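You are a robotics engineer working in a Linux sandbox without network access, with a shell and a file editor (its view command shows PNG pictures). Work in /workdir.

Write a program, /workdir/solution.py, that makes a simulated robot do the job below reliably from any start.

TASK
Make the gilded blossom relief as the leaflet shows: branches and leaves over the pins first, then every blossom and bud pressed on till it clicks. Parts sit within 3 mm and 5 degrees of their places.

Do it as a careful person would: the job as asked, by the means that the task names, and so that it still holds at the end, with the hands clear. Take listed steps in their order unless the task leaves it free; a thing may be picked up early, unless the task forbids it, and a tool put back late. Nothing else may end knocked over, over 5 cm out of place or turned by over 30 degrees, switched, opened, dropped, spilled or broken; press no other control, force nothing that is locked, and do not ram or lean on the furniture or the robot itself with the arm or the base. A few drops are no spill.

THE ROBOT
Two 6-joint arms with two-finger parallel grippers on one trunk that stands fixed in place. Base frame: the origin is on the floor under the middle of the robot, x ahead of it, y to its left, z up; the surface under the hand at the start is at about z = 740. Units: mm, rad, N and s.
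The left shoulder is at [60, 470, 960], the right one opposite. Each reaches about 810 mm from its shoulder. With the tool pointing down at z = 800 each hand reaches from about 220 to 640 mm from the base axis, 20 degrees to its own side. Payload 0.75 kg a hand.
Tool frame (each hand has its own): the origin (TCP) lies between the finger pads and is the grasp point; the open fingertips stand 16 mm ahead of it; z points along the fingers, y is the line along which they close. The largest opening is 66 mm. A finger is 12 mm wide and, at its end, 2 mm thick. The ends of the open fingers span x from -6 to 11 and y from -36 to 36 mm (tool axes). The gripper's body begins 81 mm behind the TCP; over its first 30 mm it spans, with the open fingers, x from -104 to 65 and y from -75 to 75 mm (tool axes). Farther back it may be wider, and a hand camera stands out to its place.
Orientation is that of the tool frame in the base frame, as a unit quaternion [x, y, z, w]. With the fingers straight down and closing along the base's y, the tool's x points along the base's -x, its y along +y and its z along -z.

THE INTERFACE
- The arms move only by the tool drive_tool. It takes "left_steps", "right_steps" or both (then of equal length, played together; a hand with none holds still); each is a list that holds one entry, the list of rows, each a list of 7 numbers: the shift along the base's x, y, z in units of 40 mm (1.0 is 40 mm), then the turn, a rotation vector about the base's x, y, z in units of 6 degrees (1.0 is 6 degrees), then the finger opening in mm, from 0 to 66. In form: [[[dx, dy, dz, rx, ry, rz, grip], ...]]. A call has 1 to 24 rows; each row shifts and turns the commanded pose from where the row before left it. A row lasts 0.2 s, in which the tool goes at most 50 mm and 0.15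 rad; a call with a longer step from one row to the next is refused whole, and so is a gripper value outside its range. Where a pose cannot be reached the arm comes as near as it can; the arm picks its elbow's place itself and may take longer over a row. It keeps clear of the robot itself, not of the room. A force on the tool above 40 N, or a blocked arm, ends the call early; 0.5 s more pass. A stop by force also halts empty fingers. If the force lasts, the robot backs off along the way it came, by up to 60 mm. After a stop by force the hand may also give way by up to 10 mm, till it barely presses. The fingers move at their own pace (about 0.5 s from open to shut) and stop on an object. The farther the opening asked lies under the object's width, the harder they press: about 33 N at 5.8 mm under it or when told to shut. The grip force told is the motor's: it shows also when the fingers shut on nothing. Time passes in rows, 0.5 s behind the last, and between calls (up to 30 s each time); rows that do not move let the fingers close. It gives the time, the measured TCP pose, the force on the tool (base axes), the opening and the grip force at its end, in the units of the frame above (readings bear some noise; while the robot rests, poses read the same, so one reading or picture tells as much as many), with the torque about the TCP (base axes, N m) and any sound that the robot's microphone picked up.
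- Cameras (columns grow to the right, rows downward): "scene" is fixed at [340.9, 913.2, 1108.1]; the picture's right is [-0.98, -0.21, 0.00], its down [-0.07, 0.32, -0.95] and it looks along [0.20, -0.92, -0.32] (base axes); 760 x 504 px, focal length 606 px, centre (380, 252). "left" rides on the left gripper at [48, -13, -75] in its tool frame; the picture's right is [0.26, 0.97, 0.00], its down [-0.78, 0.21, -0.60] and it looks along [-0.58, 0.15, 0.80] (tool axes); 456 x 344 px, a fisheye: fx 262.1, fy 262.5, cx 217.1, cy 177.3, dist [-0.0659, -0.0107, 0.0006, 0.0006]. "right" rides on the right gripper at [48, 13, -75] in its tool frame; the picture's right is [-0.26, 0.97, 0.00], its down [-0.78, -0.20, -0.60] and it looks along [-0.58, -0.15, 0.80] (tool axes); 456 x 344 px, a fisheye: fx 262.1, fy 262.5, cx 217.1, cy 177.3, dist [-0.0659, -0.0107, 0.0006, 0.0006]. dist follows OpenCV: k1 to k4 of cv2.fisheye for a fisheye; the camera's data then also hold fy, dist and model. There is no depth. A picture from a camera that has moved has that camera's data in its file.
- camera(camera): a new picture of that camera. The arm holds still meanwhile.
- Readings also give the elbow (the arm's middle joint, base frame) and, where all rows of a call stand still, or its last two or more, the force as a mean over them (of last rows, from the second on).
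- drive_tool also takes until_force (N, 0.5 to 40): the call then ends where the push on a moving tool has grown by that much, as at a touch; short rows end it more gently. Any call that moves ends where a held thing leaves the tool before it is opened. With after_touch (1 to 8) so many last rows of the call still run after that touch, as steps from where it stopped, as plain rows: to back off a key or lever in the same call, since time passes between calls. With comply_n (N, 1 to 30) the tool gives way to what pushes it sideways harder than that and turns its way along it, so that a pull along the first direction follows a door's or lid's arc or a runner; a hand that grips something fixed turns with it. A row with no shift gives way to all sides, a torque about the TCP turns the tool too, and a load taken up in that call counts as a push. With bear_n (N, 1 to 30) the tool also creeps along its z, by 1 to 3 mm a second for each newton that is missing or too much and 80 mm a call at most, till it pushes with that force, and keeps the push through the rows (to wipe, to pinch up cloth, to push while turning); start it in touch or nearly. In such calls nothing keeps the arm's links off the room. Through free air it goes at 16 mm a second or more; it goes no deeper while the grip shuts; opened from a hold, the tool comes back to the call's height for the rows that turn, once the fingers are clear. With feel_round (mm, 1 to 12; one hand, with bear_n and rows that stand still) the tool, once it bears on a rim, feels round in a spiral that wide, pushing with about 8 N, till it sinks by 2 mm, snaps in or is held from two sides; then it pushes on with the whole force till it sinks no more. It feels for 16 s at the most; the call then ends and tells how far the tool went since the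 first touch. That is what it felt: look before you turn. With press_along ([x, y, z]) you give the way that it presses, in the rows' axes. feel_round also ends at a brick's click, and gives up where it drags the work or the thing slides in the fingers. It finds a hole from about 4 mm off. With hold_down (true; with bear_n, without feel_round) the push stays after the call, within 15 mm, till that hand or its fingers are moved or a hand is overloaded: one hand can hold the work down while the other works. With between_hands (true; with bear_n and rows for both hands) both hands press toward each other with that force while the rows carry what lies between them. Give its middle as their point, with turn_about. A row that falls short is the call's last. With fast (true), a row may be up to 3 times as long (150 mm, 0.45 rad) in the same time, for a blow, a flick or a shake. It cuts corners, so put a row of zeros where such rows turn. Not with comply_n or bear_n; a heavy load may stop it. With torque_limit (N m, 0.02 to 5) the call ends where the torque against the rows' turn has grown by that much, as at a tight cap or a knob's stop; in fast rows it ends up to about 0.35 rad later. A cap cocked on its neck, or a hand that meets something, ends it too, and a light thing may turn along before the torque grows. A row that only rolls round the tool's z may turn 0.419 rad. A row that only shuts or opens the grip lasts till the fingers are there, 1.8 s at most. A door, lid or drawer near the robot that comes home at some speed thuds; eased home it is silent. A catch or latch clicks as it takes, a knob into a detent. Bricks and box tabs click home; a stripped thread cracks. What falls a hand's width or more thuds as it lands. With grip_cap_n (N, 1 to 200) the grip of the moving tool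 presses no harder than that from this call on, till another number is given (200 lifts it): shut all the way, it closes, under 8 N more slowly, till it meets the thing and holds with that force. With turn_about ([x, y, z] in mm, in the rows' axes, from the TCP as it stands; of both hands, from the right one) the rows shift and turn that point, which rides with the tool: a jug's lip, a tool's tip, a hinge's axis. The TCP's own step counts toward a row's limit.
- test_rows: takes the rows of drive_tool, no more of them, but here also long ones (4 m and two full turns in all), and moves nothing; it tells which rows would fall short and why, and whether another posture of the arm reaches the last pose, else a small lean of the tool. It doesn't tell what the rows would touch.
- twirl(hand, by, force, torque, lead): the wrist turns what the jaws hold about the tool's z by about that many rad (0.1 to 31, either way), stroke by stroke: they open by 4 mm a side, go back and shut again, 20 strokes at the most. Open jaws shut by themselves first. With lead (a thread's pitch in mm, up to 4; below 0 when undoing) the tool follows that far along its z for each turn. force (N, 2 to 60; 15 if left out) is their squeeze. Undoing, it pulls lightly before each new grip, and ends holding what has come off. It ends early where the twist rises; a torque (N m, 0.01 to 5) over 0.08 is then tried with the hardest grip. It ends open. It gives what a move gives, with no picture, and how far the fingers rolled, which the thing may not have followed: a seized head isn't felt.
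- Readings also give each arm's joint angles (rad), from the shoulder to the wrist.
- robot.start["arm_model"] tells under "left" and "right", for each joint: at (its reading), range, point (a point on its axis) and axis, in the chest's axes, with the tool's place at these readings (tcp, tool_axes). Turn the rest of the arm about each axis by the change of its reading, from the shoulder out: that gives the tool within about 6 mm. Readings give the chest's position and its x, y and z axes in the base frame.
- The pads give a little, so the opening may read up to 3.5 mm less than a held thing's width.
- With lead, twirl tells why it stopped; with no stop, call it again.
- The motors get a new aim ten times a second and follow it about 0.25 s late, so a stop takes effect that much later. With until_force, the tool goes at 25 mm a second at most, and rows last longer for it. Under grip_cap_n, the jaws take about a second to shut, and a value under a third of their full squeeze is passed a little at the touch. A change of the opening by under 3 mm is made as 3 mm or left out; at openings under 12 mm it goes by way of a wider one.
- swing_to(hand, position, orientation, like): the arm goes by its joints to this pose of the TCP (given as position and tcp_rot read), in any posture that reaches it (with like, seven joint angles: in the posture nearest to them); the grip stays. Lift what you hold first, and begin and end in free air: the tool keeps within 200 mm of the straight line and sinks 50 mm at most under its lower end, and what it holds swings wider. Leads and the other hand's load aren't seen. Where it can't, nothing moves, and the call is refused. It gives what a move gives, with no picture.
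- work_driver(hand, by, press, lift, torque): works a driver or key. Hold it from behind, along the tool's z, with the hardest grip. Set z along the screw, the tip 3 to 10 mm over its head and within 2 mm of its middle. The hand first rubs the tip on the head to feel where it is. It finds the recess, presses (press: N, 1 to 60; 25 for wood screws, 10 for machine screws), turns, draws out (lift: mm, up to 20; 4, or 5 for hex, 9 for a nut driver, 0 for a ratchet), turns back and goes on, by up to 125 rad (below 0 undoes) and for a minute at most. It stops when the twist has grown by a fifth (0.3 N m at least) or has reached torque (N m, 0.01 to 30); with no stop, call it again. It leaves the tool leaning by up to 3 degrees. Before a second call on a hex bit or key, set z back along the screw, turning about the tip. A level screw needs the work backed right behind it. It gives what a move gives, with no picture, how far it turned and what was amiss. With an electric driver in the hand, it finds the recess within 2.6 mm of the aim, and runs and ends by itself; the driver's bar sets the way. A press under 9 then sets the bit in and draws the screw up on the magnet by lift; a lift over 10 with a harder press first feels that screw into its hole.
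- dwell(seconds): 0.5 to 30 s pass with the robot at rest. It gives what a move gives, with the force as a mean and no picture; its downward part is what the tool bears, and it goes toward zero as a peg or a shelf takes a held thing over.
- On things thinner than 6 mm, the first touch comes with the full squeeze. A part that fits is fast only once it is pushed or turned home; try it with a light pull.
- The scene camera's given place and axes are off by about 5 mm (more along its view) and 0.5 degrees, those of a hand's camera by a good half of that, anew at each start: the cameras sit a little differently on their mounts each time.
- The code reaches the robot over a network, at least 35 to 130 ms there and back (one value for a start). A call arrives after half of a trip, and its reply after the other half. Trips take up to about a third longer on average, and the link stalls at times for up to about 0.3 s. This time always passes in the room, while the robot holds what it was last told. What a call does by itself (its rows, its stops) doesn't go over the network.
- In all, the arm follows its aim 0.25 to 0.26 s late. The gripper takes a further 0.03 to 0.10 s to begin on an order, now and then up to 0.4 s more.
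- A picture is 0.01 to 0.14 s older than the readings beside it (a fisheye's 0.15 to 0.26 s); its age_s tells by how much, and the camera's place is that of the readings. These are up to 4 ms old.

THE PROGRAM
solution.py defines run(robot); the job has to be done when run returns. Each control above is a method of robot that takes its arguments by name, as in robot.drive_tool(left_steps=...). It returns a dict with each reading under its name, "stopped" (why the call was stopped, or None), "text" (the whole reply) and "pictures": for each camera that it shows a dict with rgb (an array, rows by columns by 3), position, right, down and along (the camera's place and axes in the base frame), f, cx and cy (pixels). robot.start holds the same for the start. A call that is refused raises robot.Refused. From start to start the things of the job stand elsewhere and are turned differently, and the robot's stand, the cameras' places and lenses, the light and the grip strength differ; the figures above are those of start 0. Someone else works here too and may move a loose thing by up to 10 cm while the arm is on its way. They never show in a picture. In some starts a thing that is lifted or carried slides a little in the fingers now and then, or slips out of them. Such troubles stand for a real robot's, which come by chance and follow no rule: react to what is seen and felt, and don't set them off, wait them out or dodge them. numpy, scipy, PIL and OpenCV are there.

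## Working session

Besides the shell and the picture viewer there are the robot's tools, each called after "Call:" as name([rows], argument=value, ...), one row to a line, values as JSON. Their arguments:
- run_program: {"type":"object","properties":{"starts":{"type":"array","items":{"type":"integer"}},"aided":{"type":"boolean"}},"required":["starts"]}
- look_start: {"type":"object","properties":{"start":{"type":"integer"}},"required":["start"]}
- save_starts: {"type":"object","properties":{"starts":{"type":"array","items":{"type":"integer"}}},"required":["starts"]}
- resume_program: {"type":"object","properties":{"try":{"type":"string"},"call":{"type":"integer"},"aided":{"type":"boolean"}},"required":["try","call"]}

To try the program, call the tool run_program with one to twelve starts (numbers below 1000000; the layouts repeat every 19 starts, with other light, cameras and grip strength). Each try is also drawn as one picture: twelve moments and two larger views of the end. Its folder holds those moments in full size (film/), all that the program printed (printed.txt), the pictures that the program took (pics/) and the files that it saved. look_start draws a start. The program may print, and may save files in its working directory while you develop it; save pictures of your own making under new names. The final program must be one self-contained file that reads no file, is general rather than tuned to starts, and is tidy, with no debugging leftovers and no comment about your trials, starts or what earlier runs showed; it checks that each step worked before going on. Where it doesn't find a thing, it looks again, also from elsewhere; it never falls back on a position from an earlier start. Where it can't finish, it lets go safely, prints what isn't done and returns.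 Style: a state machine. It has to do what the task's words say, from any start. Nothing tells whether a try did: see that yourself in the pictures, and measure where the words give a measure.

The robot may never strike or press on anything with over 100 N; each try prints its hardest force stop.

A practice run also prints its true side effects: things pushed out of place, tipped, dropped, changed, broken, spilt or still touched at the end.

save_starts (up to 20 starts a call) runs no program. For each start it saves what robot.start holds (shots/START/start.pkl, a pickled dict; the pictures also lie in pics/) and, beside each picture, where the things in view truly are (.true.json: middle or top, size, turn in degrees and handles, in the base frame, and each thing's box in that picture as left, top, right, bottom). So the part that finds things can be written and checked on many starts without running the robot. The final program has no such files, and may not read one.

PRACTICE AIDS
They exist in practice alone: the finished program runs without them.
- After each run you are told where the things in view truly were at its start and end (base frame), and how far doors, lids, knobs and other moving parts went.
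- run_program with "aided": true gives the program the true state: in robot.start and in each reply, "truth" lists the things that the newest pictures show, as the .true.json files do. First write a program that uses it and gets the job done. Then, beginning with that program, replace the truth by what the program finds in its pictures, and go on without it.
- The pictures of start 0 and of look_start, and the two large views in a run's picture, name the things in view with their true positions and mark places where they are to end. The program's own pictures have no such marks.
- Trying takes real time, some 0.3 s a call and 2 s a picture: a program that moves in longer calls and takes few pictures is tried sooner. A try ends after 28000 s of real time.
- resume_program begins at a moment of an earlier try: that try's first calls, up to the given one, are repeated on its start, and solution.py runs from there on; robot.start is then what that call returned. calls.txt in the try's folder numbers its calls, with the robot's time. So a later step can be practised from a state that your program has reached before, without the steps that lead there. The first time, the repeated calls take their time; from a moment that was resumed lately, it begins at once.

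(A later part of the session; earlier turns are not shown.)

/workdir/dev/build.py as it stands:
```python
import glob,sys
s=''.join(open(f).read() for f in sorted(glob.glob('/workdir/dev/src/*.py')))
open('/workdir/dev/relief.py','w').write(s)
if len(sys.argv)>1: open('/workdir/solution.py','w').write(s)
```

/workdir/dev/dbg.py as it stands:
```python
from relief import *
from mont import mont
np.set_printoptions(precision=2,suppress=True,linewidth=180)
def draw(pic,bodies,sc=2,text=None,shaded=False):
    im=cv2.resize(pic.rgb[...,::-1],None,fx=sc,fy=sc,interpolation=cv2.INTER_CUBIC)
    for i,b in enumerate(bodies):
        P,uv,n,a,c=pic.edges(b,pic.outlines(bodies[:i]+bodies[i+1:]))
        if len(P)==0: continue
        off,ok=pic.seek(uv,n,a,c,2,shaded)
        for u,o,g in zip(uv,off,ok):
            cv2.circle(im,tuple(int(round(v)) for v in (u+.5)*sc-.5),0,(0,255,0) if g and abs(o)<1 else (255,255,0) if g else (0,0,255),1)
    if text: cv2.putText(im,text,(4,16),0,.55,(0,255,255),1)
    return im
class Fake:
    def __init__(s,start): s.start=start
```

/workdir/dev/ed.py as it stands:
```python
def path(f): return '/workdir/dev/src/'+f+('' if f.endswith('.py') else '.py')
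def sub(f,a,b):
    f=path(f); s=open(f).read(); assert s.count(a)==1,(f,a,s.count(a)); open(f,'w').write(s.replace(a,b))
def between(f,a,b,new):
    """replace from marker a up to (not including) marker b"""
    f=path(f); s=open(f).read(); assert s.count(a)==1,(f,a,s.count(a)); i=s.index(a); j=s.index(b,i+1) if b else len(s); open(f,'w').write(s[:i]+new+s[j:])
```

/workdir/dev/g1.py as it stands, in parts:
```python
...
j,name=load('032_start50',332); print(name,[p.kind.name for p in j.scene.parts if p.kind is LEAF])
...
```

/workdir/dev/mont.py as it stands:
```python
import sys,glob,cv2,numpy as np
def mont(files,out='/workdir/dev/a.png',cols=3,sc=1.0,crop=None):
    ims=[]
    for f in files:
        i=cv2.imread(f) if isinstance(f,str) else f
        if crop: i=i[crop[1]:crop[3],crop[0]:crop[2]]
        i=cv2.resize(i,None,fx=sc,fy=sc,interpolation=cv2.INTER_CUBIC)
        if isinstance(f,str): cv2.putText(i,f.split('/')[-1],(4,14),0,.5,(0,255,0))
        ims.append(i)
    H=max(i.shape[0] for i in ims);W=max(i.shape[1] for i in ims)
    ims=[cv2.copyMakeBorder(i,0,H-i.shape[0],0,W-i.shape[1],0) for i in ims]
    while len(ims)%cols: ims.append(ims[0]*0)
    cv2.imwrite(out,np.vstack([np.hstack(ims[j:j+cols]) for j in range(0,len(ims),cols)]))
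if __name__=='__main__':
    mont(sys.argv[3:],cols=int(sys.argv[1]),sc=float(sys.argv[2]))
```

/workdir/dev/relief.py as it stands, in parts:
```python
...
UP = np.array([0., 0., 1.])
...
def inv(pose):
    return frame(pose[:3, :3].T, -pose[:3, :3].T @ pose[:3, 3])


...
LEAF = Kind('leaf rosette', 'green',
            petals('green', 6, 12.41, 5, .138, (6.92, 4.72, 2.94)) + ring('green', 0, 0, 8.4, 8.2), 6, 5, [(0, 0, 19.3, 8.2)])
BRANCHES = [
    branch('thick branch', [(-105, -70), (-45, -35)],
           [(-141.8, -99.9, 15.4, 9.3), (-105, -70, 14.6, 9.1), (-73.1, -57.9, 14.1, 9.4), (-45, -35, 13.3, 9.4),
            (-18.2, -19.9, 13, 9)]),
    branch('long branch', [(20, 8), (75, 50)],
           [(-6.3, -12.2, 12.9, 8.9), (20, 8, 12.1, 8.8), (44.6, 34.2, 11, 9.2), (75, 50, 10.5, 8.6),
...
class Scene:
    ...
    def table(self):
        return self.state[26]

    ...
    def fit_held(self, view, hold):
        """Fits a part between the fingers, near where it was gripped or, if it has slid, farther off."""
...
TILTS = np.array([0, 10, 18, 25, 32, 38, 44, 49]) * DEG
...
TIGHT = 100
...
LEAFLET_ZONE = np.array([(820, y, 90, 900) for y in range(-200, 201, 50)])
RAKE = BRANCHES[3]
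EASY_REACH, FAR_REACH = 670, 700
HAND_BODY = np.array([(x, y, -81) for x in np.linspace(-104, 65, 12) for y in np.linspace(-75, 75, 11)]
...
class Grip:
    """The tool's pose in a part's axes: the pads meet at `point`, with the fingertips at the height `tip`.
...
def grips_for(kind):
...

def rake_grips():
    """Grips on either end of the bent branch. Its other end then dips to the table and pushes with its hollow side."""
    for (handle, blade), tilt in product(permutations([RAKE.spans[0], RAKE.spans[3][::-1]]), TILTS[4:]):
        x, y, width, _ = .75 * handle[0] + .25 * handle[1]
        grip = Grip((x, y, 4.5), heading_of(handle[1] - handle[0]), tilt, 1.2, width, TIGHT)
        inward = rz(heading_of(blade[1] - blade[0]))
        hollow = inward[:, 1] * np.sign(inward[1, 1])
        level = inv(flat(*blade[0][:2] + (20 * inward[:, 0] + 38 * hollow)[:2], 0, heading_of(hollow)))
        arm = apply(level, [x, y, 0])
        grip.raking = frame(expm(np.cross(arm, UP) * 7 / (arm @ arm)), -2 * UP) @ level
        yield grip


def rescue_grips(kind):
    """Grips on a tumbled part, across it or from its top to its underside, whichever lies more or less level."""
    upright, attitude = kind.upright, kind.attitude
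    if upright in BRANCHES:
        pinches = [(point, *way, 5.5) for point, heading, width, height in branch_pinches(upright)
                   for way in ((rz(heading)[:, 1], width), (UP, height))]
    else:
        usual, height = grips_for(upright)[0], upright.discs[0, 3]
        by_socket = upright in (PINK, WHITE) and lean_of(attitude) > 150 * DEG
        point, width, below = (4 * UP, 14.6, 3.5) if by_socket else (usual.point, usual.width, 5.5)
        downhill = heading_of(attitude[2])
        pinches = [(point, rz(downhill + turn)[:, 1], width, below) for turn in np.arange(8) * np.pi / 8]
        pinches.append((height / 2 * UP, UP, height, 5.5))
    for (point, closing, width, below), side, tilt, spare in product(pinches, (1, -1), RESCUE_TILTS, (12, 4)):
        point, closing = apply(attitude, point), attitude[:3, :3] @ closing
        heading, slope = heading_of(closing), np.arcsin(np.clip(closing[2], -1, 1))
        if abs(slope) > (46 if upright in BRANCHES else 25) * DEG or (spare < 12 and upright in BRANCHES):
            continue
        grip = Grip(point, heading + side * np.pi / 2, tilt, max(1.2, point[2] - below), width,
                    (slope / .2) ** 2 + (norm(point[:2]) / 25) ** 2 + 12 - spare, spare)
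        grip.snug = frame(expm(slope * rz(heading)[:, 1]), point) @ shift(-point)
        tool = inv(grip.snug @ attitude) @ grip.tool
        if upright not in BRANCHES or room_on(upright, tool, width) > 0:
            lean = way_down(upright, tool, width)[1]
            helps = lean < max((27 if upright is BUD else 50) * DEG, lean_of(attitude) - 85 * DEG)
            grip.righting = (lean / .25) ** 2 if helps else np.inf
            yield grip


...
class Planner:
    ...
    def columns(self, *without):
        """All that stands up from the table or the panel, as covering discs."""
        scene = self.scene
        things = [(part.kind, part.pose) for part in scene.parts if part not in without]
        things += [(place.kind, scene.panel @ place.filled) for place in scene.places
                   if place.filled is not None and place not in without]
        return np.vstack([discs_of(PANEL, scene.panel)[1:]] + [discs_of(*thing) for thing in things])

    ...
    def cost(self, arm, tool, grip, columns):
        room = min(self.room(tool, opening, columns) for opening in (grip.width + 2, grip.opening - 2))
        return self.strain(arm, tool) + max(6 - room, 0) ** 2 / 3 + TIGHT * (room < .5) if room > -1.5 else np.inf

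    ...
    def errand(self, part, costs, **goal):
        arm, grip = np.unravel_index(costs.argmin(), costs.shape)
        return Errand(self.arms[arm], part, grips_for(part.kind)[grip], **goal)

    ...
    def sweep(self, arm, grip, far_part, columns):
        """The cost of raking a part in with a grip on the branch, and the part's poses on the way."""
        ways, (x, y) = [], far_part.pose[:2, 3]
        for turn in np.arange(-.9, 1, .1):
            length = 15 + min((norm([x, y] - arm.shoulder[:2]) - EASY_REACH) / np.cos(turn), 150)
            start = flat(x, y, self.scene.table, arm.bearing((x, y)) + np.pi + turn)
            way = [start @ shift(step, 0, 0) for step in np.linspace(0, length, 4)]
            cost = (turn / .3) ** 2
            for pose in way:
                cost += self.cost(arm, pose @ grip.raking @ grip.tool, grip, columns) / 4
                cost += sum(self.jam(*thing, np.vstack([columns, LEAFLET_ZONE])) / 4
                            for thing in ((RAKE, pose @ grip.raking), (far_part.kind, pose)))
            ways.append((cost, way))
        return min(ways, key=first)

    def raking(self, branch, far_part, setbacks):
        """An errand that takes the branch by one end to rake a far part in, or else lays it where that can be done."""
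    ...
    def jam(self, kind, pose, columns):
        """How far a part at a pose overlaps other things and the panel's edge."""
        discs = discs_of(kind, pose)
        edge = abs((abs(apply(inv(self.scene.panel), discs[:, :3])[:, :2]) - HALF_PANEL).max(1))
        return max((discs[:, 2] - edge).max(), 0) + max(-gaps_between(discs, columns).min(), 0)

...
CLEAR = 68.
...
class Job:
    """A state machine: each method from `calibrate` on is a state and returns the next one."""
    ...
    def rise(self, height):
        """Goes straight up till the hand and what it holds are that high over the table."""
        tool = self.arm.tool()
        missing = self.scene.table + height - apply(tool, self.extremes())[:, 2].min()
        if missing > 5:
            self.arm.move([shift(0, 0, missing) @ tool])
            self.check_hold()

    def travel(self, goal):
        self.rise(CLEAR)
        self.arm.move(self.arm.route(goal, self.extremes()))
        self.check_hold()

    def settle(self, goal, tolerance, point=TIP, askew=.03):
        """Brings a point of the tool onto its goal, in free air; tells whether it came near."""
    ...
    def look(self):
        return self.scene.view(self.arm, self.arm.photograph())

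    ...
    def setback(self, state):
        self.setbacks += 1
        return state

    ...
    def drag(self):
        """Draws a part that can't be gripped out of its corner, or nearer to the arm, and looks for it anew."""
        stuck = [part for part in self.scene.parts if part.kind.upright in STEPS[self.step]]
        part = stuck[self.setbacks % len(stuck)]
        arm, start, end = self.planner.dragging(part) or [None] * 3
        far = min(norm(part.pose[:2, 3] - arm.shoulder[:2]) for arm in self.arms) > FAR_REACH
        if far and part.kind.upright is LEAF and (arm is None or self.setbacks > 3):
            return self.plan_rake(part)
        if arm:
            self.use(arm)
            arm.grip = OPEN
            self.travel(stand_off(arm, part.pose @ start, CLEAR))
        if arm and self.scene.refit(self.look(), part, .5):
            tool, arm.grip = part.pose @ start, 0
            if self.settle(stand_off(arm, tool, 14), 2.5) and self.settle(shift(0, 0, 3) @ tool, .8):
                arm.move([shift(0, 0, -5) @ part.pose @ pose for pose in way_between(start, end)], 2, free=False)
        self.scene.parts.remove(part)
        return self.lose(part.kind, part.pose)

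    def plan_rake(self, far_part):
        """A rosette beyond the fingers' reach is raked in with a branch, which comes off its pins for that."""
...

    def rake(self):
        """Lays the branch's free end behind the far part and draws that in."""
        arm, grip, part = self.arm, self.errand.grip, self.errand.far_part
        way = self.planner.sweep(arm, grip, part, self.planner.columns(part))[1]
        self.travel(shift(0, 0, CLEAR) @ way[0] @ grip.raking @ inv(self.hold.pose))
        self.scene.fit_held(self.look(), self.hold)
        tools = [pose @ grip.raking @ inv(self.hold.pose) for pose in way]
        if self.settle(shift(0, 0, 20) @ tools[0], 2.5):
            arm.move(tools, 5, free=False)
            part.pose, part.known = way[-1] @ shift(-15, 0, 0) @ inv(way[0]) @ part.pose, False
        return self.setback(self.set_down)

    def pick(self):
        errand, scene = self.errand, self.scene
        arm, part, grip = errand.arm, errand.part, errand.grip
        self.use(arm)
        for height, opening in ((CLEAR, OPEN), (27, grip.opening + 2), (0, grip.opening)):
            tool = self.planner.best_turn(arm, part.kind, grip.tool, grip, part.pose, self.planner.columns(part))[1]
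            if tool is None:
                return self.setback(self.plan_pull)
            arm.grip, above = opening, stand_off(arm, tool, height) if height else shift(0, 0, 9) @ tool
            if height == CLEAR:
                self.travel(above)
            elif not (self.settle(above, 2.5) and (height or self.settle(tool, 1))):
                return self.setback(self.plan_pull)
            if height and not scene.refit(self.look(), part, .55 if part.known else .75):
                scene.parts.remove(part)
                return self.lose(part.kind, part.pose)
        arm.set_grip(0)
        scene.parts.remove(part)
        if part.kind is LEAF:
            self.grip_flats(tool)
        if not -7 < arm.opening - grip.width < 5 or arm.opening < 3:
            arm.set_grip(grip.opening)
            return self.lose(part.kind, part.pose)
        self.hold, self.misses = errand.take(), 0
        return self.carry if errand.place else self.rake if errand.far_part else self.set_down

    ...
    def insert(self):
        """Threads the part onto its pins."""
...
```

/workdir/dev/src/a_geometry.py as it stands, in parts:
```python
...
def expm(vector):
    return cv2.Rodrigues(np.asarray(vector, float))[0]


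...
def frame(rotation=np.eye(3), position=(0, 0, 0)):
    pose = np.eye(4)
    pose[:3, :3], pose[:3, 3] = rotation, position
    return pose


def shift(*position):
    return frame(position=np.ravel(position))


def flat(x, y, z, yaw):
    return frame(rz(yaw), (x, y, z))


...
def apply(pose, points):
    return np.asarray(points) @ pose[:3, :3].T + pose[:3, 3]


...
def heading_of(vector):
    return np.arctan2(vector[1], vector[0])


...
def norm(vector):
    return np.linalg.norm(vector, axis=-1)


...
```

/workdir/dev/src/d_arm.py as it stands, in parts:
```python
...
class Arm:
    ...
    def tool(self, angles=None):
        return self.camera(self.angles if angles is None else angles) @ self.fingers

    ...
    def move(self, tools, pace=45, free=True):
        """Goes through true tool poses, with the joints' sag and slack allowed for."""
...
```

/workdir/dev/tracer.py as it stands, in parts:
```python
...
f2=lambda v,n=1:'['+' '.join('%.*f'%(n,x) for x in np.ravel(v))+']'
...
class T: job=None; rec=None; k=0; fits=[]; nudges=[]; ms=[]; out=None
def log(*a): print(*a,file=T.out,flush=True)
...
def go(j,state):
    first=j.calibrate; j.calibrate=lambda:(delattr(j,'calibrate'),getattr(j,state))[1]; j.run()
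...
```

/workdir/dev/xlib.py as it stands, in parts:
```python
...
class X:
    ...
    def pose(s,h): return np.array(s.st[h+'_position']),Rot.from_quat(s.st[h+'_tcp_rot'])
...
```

View /workdir/runs/033_start50/film.png

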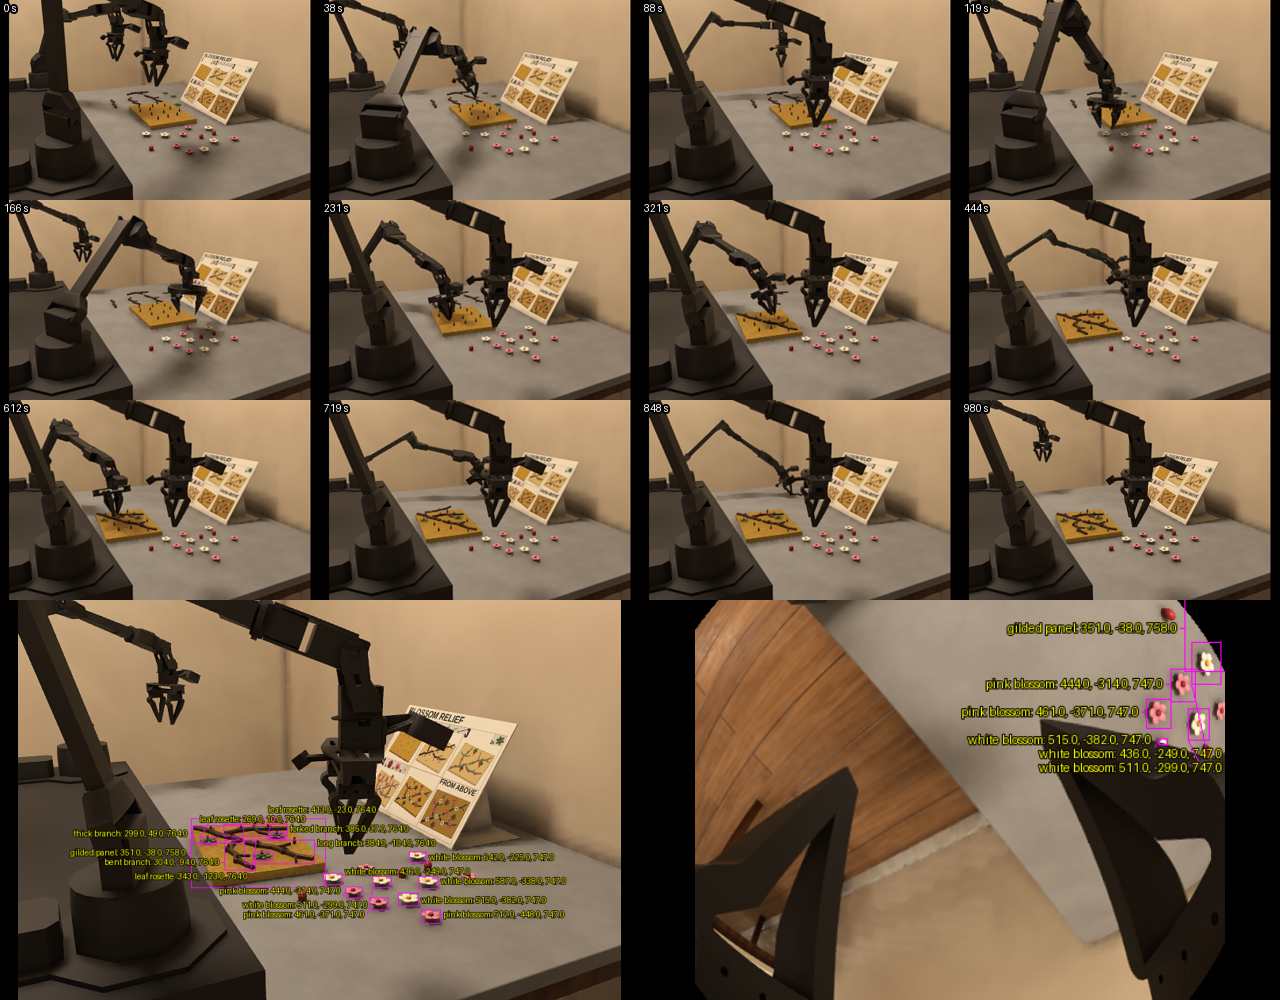

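```bash
cd /workdir/dev; R=../runs/033_start50; python3 mont.py 3 1 $R/v091.jpg $R/v092.jpg $R/v093.jpg $R/v111.jpg $R/v112.jpg $R/v113.jpg; python3 -c "
import cv2; print(cv2.imread('a.png').shape)"; ls $R/ck
```

```text
(1376, 2736, 3)
332.pkl
343.pkl
370.pkl
384.pkl
406.pkl
409.pkl
435.pkl
448.pkl
470.pkl
473.pkl
503.pkl
516.pkl
540.pkl
544.pkl
555.pkl
569.pkl
580.pkl
591.pkl
602.pkl
616.pkl
641.pkl
653.pkl
677.pkl
680.pkl
689.pkl
701.pkl
723.pkl
726.pkl
```

View /workdir/dev/a.png

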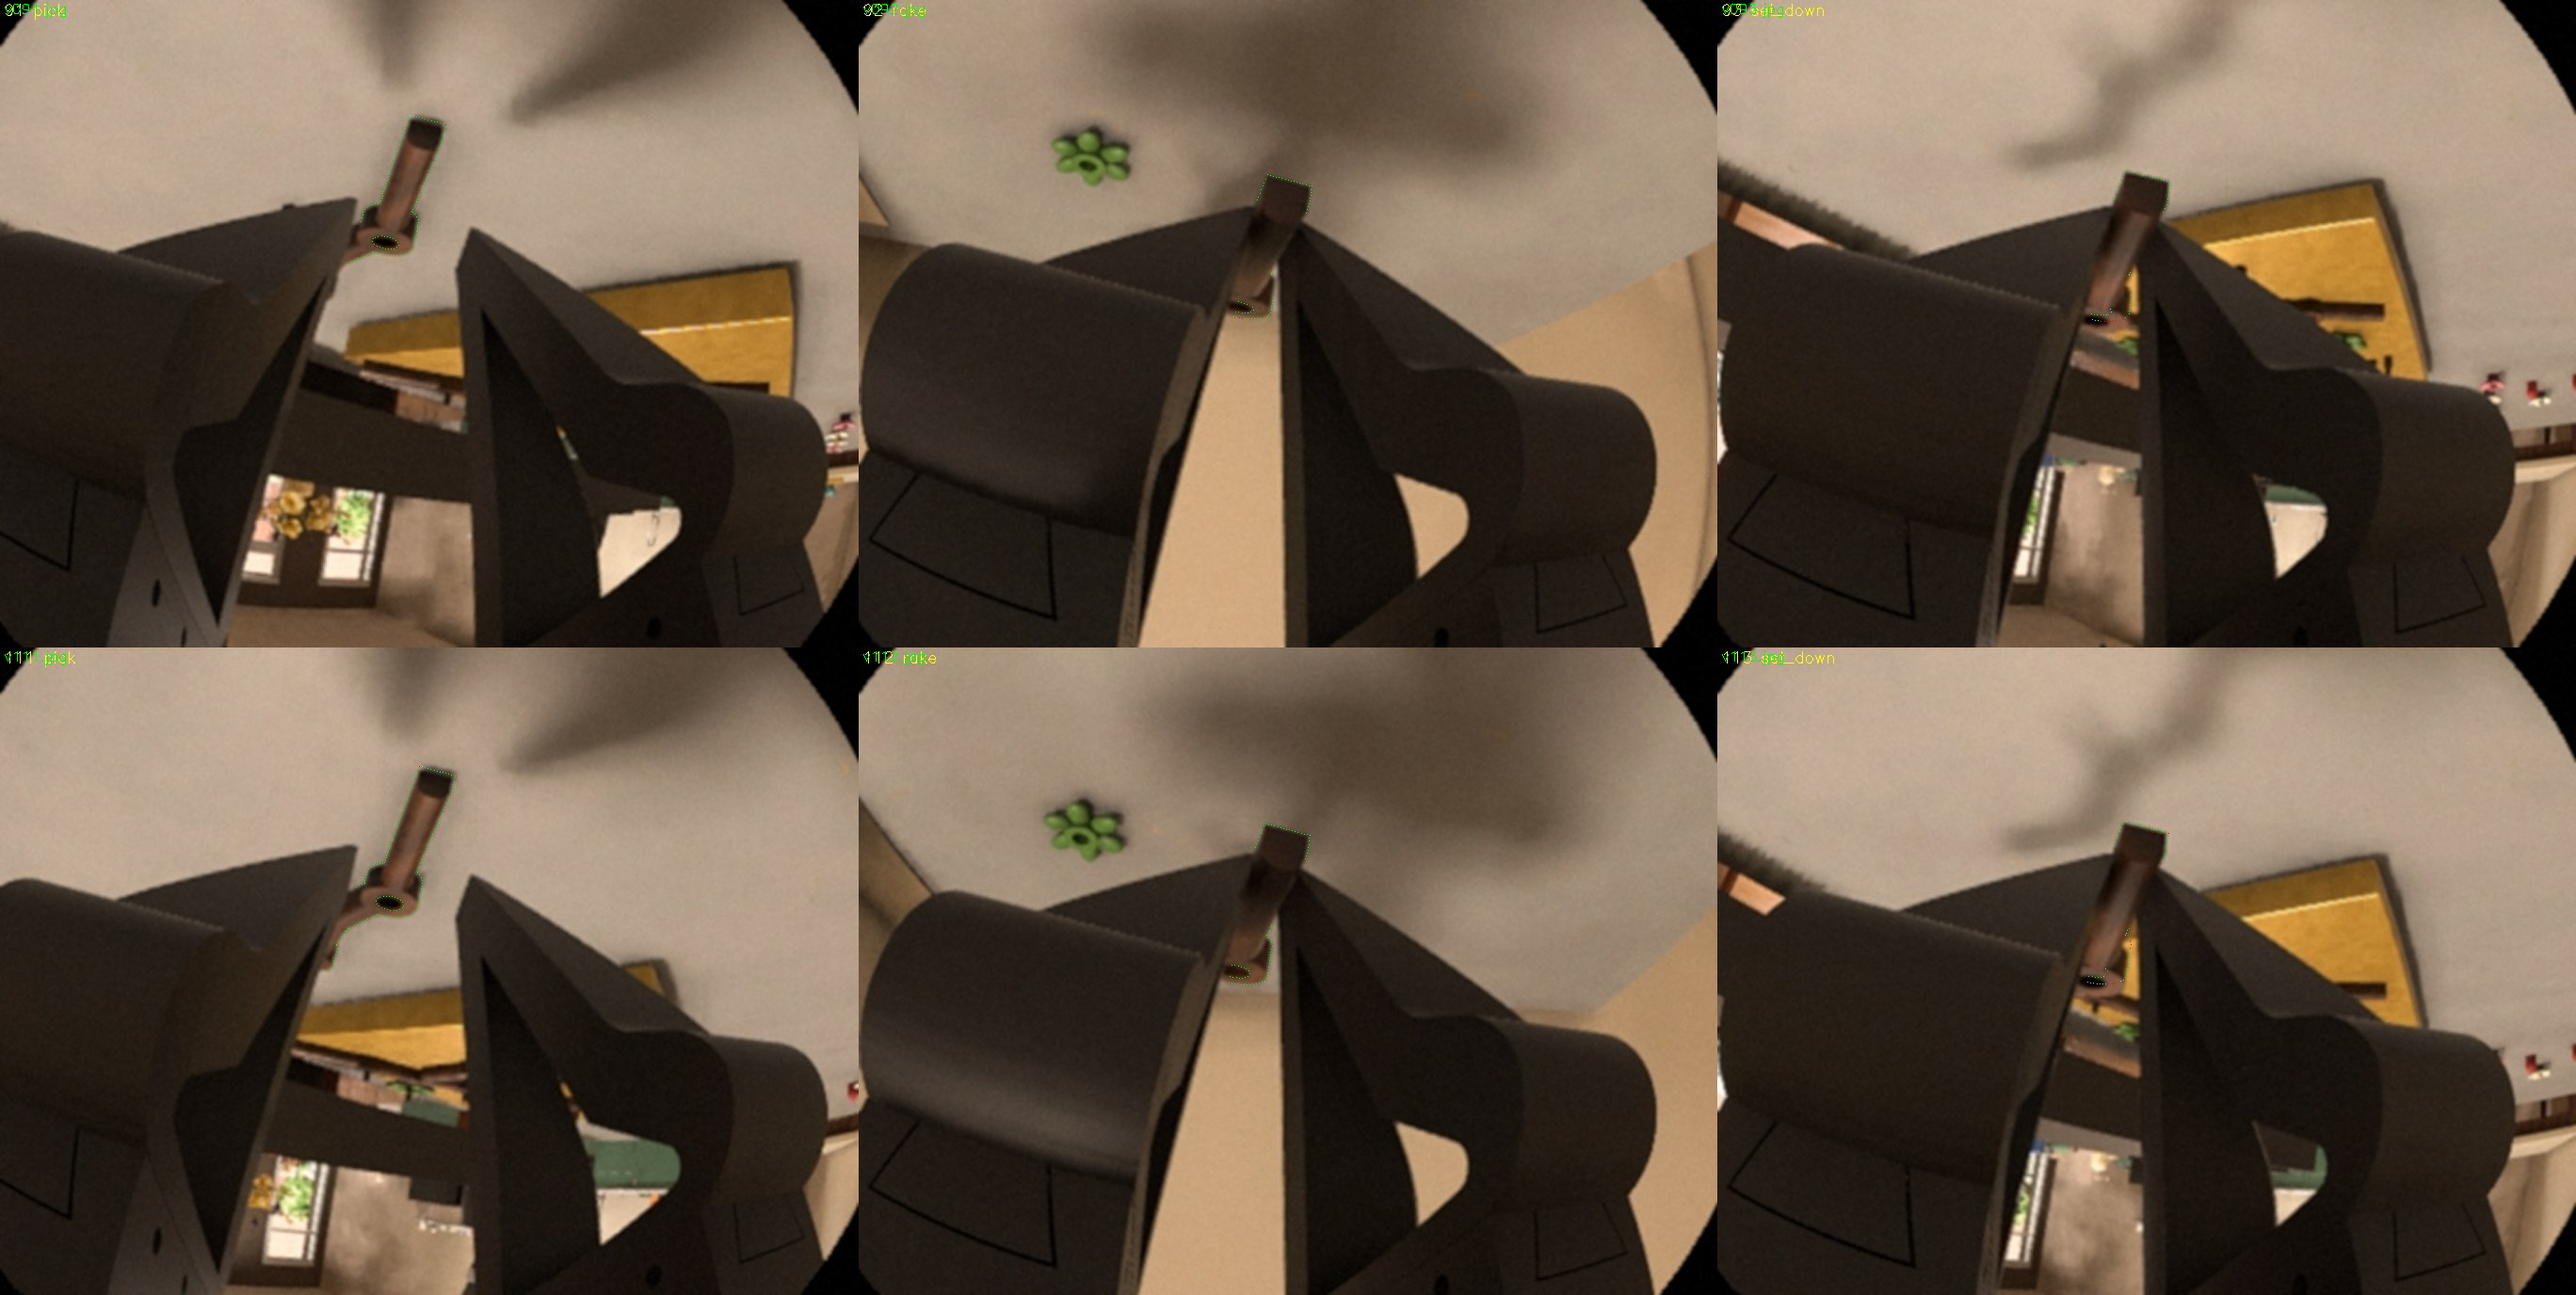

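```bash
cd /workdir/dev; cat > xr.py <<'E'
import tracer
from tracer import *
def make(dip=0,fit=True,steps=6):
    def setup(j):
        arm,grip,part=j.arm,j.errand.grip,j.errand.far_part
        def tell():
            v=j.look()
            print('  tool',f2(arm.tool()[:3,3]),'F',f2(arm.force),'w%.1f'%arm.opening,*['%s %s tilt %s turn %s'%(t['name'][:4],t['centre'],t.get('tilt'),t.get('turn',t.get('yaw'))) for t in T.rec.truth if t['name']=='bent branch' or (t['name'].startswith('leaf') and t['centre'][0]>600)], 'believed',f2((arm.tool()@j.hold.pose)[:3,3]),'blade z %.1f'%(apply(arm.tool()@j.hold.pose,np.c_[RAKE.discs[:,:2],0*RAKE.discs[:,0]])[:,2].min()-j.scene.table))
            return v
        way=j.planner.sweep(arm,grip,part,j.planner.columns(part))[1]
        j.travel(shift(0,0,CLEAR)@way[0]@grip.raking@inv(j.hold.pose))
        v=tell()
        if fit: j.scene.fit_held(v,j.hold)
        a=apply(grip.raking,grip.point)*[1,1,0]
        extra=shift(a)@frame(expm(np.cross(a,UP)*dip/(a@a)))@shift(-a)
        tools=[pose@extra@grip.raking@inv(j.hold.pose) for pose in way]
        j.settle(shift(0,0,20)@tools[0],2.5); tell()
        for s in np.linspace(0,1,steps+1):
            arm.move([shift((tools[-1]-tools[0])[:3,3]*s)@tools[0]],5,free=False); tell()
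        j.rise(CLEAR); tell()
    return setup
E
cat > ../solution.py <<'E'
import sys; sys.path.insert(0,'/workdir/dev')
import tracer,xr
def run(robot): tracer.run(robot,xr.make(),resume=('033_start50',516))
E
sed -n 510,520p ../runs/033_start50/calls.txt | cut -c1-100; wc -l ../runs/033_start50/calls.txt
```

```text
510 646.1 s drive_tool
511 647.9 s drive_tool
512 648.0 s camera
513 648.7 s drive_tool
514 649.9 s drive_tool
515 651.1 s drive_tool
516 652.0 s drive_tool
517 653.2 s drive_tool
518 658.6 s drive_tool
519 661.1 s drive_tool
520 661.2 s camera
736 ../runs/033_start50/calls.txt
```

Call:
resume_program(try="033_start50", call=516, aided=true)

```text
start 50: the program ran to its end; ended at 686 s after 32 calls; force stops 0; side effects: relief bough is still touched; picture: runs/034_start50/film.png
truly, at the start (base frame, mm): gilded panel middle [542.0, 21.0, 758.0], turned -92.0 degrees; thick branch middle [396.0, 304.0, 744.0], turned -130.0 degrees; long branch middle [631.0, 309.0, 744.0], turned -115.0 degrees; forked branch middle [594.0, 466.0, 744.0], turned -81.0 degrees; bent branch middle [512.0, 306.0, 744.0], turned -91.0 degrees; leaf rosette middle [699.0, 138.0, 744.0], turned -87.0 degrees; leaf rosette middle [760.0, 298.0, 744.0], turned -42.0 degrees; leaf rosette middle [750.0, 387.0, 744.0], turned -57.0 degrees; white blossom middle [449.0, -211.0, 747.0], turned -91.0 degrees; white blossom middle [388.0, -171.0, 747.0], turned -83.0 degrees; white blossom middle [587.0, -338.0, 747.0], turned -32.0 degrees; white blossom middle [515.0, -382.0, 747.0], turned 5.0 degrees; white blossom middle [642.0, -225.0, 747.0], turned 36.0 degrees; pink blossom middle [444.0, -314.0, 747.0], turned 40.0 degrees; pink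 blossom middle [461.0, -371.0, 747.0], turned 102.0 degrees; pink blossom middle [571.0, -182.0, 747.0], turned 96.0 degrees
truly, at the end (base frame, mm): gilded panel middle [351.0, -38.0, 758.0], turned -96.0 degrees; thick branch middle [299.0, 49.0, 764.0], turned -95.0 degrees; long branch middle [384.0, -104.0, 764.0], turned -96.0 degrees; forked branch middle [385.0, 37.0, 764.0], turned -95.0 degrees; bent branch middle [688.0, 293.0, 821.0], turned 160.0 degrees; leaf rosette middle [269.0, 10.0, 764.0], turned 145.0 degrees; leaf rosette middle [413.0, -23.0, 764.0], turned 145.0 degrees; leaf rosette middle [727.0, 259.0, 744.0], turned -69.0 degrees; white blossom middle [436.0, -249.0, 747.0], turned -94.0 degrees; white blossom middle [511.0, -299.0, 747.0], turned -103.0 degrees; white blossom middle [587.0, -338.0, 747.0], turned -32.0 degrees; white blossom middle [515.0, -382.0, 747.0], turned 5.0 degrees; white blossom middle [642.0, -225.0, 747.0], turned 36.0 degrees; pink blossom middle [444.0, -314.0, 747.0], turned 40.0 degrees; pink blossom middle [461.0, -371.0, 747.0], turned 102.0 degrees; pink blossom middle [512.0, -448.0, 747.0], turned 70.0 degrees
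  tool [745.8 425.8 832.6] F [-6.9 0.1 1.7] w7.2 bent [811.0, 413.0, 811.0] tilt 5 turn 161.0 leaf [837.0, 367.0, 744.0] tilt 0 turn -57.0 believed [819.1 419.8 807.4] blade z 62.0
  tool [740.2 420.8 788.7] F [-0.7 0.4 1.6] w7.2 bent [805.0, 408.0, 766.0] tilt 6 turn 161.0 leaf [837.0, 367.0, 744.0] tilt 0 turn -57.0 believed [818.0 416.9 760.8] blade z 15.4
  tool [740.6 420.4 771.0] F [-9.0 1.4 3.3] w7.2 bent [805.0, 408.0, 750.0] tilt 4 turn 161.0 believed [818.4 416.4 743.1] blade z -2.0
  tool [719.7 402.0 766.5] F [11.5 -1.5 -5.0] w7.2 bent [785.0, 389.0, 750.0] tilt 1 turn 161.0 believed [797.5 397.9 738.5] blade z -6.8
  tool [700.2 383.2 766.9] F [10.1 -1.0 -5.0] w7.2 bent [765.0, 370.0, 751.0] tilt 1 turn 160.0 believed [777.9 379.1 739.0] blade z -6.2
  tool [680.8 363.5 766.9] F [6.6 -1.1 -4.6] w7.2 bent [746.0, 350.0, 751.0] tilt 1 turn 160.0 believed [758.5 359.4 739.1] blade z -6.1
  tool [661.1 344.4 767.6] F [8.5 -4.0 -4.4] w7.2 bent [726.0, 331.0, 752.0] tilt 1 turn 161.0 believed [738.9 340.4 739.6] blade z -5.7
  tool [641.8 326.0 768.1] F [8.6 -2.8 -4.7] w7.2 bent [707.0, 312.0, 752.0] tilt 1 turn 160.0 believed [719.6 322.0 740.4] blade z -4.8
  tool [622.4 307.0 766.7] F [7.2 -2.6 -5.8] w7.2 bent [688.0, 293.0, 751.0] tilt 1 turn 161.0 believed [700.3 303.2 739.0] blade z -6.1
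  tool [622.3 307.0 837.4] F [2.6 -0.9 -4.6] w7.2 bent [688.0, 293.0, 821.0] tilt 1 turn 160.0 leaf [727.0, 259.0, 744.0] tilt 0 turn -69.0 believed [700.1 302.8 809.5] blade z 64.1
calls 548 views 101 clock 685.7 cpu 1 wall 38
```

```bash
cd /workdir/dev; python3 - <<'E'
from ed import *
between('f_plan',"def rake_grips():","def rescue_grips(",'''def rake_grips():
    """Grips on either end of the bent branch; its other end then pushes with its hollow side, pressed to the table."""
    for (handle, blade), tilt in product(permutations([RAKE.spans[0], RAKE.spans[3][::-1]]), TILTS[4:]):
        x, y, width, _ = .75 * handle[0] + .25 * handle[1]
        grip = Grip((x, y, 4.5), heading_of(handle[1] - handle[0]), tilt, 1.2, width, TIGHT)
        end = flat(*blade[0][:2], 3, heading_of(blade[1] - blade[0]))
        hollow = np.sign(end[1, 1])
        grip.raking = inv(end @ flat(20, hollow * (23 + RAKE_GAP), 0, hollow * np.pi / 2))
        yield grip


''')
sub('f_plan',"RAKE = BRANCHES[3]\n","RAKE, RAKE_GAP = BRANCHES[3], 15\n")
sub('f_plan',"length = 15 + min(","length = RAKE_GAP + min(")
sub('f_plan',"for step in np.linspace(0, length, 4)]\n            cost = (turn","for step in (0, *np.linspace(4, length, 4))]\n            cost = (turn")
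sub('f_plan',"""                cost += self.cost(arm, pose @ grip.raking @ grip.tool, grip, columns) / 4
                cost += sum(self.jam(*thing, np.vstack([columns, LEAFLET_ZONE])) / 4
""","""                cost += self.cost(arm, pose @ grip.raking @ grip.tool, grip, columns) / len(way)
                cost += sum(self.jam(*thing, np.vstack([columns, LEAFLET_ZONE])) / len(way)
""")
between('g_job',"    def rake(self):","    def pick(self):",'''    def rake(self):
        """Lays the branch's free end behind the far part and draws that in."""
        arm, grip, part = self.arm, self.errand.grip, self.errand.far_part
        way = self.planner.sweep(arm, grip, part, self.planner.columns(part))[1]
        tools = [pose @ grip.raking @ inv(self.hold.pose) for pose in way]
        self.travel(shift(0, 0, CLEAR) @ tools[0])
        if self.settle(shift(0, 0, 18) @ tools[0], 2.5):
            arm.move(tools, 5, free=False)
            part.pose, part.known = way[-1] @ shift(-RAKE_GAP, 0, 0) @ inv(way[0]) @ part.pose, False
        return self.setback(self.set_down)

''')
sub('g_job',"(arm is None or self.setbacks > 3)","(arm is None or self.setbacks > 1)")
E
python3 build.py; python3 g1.py | head -18 | cut -c1-110; cat > ../solution.py <<'E'
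import sys; sys.path.insert(0,'/workdir/dev')
import tracer
from tracer import *
def setup(j):
    g=j.errand.grip; j.errand.grip=[h for h in grips_for(RAKE) if h.raking is not None and abs(h.tool-g.tool).max()<1e-6][0]
    R.Job.pick=lambda s:s.finish
    go(j,'rake')
def run(robot): tracer.run(robot,setup,resume=('033_start50',516))
E
```

```text
hunt ['leaf rosette', 'leaf rosette']
32 [-63.3 12.6 4.5] room 0.9 [9.7 114.1 1.5] [-3.0] gap 13.3
38 [-63.3 12.6 4.5] room 0.9 [9.7 114.1 1.5] [-3.0] gap 13.3
44 [-63.3 12.6 4.5] room 0.9 [9.7 114.1 1.5] [-3.0] gap 13.3
49 [-63.3 12.6 4.5] room 0.9 [9.7 114.1 1.5] [-3.0] gap 13.3
32 [68.4 18.3 4.5] room 0.9 [25.0 -105.3 1.5] [-3.0] gap 12.0
38 [68.4 18.3 4.5] room 0.9 [25.0 -105.3 1.5] [-3.0] gap 12.0
44 [68.4 18.3 4.5] room 0.9 [25.0 -105.3 1.5] [-3.0] gap 12.0
49 [68.4 18.3 4.5] room 0.9 [25.0 -105.3 1.5] [-3.0] gap 12.0
(837, 367) 783
    32 [-63 13] 12.4 dir 121 [752 509] [-0.20 -0.21 0.54 -0.11 0.69 0.13]
    38 [-63 13] 51.6 dir 127 [739 499] [-0.23 -0.24 0.66 0.00 0.50 -0.08]
    44 [-63 13] 115.3 dir 121 [752 509] [-0.19 -0.31 0.86 -0.34 0.28 0.36]
    49 [-63 13] inf dir 121 [752 509] [-0.19 -0.33 0.94 -0.76 0.15 0.78]
    32 [68 18] 10.8 dir -142 [707 265] [-0.05 -0.20 0.53 0.01 0.69 -0.09]
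    38 [68 18] 14.3 dir -136 [718 252] [-0.09 -0.29 0.76 0.21 0.46 -0.38]
    44 [68 18] 96.8 dir -136 [718 252] [-0.09 -0.33 0.88 0.42 0.28 -0.59]
    49 [68 18] inf dir 121 [752 509] [0.15 0.08 0.00 -0.83 1.75 1.79]
```

Call:
resume_program(try="033_start50", call=516, aided=true)

```text
start 50: the program ran to its end; ended at 704 s after 24 calls; force stops 0; side effects: none; picture: runs/035_start50/film.png
truly, at the start (base frame, mm): gilded panel middle [542.0, 21.0, 758.0], turned -92.0 degrees; thick branch middle [396.0, 304.0, 744.0], turned -130.0 degrees; long branch middle [631.0, 309.0, 744.0], turned -115.0 degrees; forked branch middle [594.0, 466.0, 744.0], turned -81.0 degrees; bent branch middle [512.0, 306.0, 744.0], turned -91.0 degrees; leaf rosette middle [699.0, 138.0, 744.0], turned -87.0 degrees; leaf rosette middle [760.0, 298.0, 744.0], turned -42.0 degrees; leaf rosette middle [750.0, 387.0, 744.0], turned -57.0 degrees; white blossom middle [449.0, -211.0, 747.0], turned -91.0 degrees; white blossom middle [388.0, -171.0, 747.0], turned -83.0 degrees; white blossom middle [587.0, -338.0, 747.0], turned -32.0 degrees; white blossom middle [515.0, -382.0, 747.0], turned 5.0 degrees; white blossom middle [642.0, -225.0, 747.0], turned 36.0 degrees; pink blossom middle [444.0, -314.0, 747.0], turned 40.0 degrees; pink blossom middle [461.0, -371.0, 747.0], turned 102.0 degrees; pink blossom middle [571.0, -182.0, 747.0], turned 96.0 degrees
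truly, at the end (base frame, mm): gilded panel middle [351.0, -38.0, 758.0], turned -96.0 degrees; thick branch middle [299.0, 49.0, 764.0], turned -95.0 degrees; long branch middle [384.0, -104.0, 764.0], turned -96.0 degrees; forked branch middle [385.0, 37.0, 764.0], turned -95.0 degrees; bent branch middle [389.0, 189.0, 744.0], turned 10.0 degrees; leaf rosette middle [269.0, 10.0, 764.0], turned 145.0 degrees; leaf rosette middle [413.0, -23.0, 764.0], turned 145.0 degrees; white blossom middle [436.0, -249.0, 747.0], turned -94.0 degrees; white blossom middle [511.0, -299.0, 747.0], turned -103.0 degrees; white blossom middle [587.0, -338.0, 747.0], turned -32.0 degrees; white blossom middle [515.0, -382.0, 747.0], turned 5.0 degrees; white blossom middle [642.0, -225.0, 747.0], turned 36.0 degrees; pink blossom middle [444.0, -314.0, 747.0], turned 40.0 degrees; pink blossom middle [461.0, -371.0, 747.0], turned 102.0 degrees; pink blossom middle [512.0, -448.0, 747.0], turned 70.0 degrees; pink blossom middle [670.0, -351.0, 747.0], turned 143.0 degrees
Not done, as None: bent branch at (58, -52), leaf rosette at (85, 0), bud at (-20, 60), bud at (85, 0), bud at (-40, -87), pink blossom at (-125, 36), pink blossom at (-88, -5), pink blossom at (20, 8), pink blossom at (30, 85), pink blossom at (90, -50), white blossom at (-105, -70), white blossom at (-75, 55), white blossom at (-45, -35), white blossom at (25, -55), white blossom at (75, 50).
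calls 540 views 93 clock 703.8 cpu 1 wall 40
```

```bash
cd /workdir/dev; cat ../runs/035_start50/trace.txt | cut -c1-150; cat > xr2.py <<'E'
"""dev only: rakes every far leaf although it could be gripped"""
import tracer
from tracer import *
def setup(j):
    choose=R.Job.choose; done=[]
    def ch(s):
        if s.step==2: return s.finish
        if s.step==1 and s.setbacks<6:
            for p in s.scene.parts:
                d=norm(p.pose[:2,3]-s.arms[0].shoulder[:2])
                if p.kind is LEAF and d>620 and len(done)<2 and p not in done:
                    R.EASY_REACH=d-110; log('FORCED RAKE',f2(p.pose[:2,3]),round(d)); 
                    nxt=s.plan_rake(p)
                    if s.errand is None or s.errand.far_part: done.append(p)
                    return nxt
        return choose(s)
    ch.__name__='choose'; R.Job.choose=ch
    j.run()
def run(robot): tracer.run(robot,setup)
E
cat > ../solution.py <<'E'
import sys; sys.path.insert(0,'/workdir/dev')
from xr2 import run
E
```

```text
RAKE #516 t652 sb0
    move end [1.7 -1.2 3.0] [4.2 -2.8 -2.3] False w7.2
    move end [0.3 -0.0 0.9] [-9.2 0.8 1.8] False w7.2
    move end [-0.1 0.0 -1.7] [1.7 -0.3 1.6] False w7.2
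    rake settle [-0.1 0.0 -1.7] [1.7 -0.3 1.6]
    move end [-1.1 -0.8 -2.3] [6.9 -1.6 -4.1] False w7.2
SET_DOWN #522 t673 sb1
  v92 held 0.82 50 w7.2 [-0.7 0.7 -0.3 -1.8 -2.3 0.3]
    F[-7 3 3] F[-7 3 2]
  v93 refit True 0.95 241 [0.0 0.2 -0.1 2.5 1.2 0.3]
PLAN_PULL #538 t696 sb1
CHOOSE #538 t696 sb1
FINISH #538 t696 sb1
```

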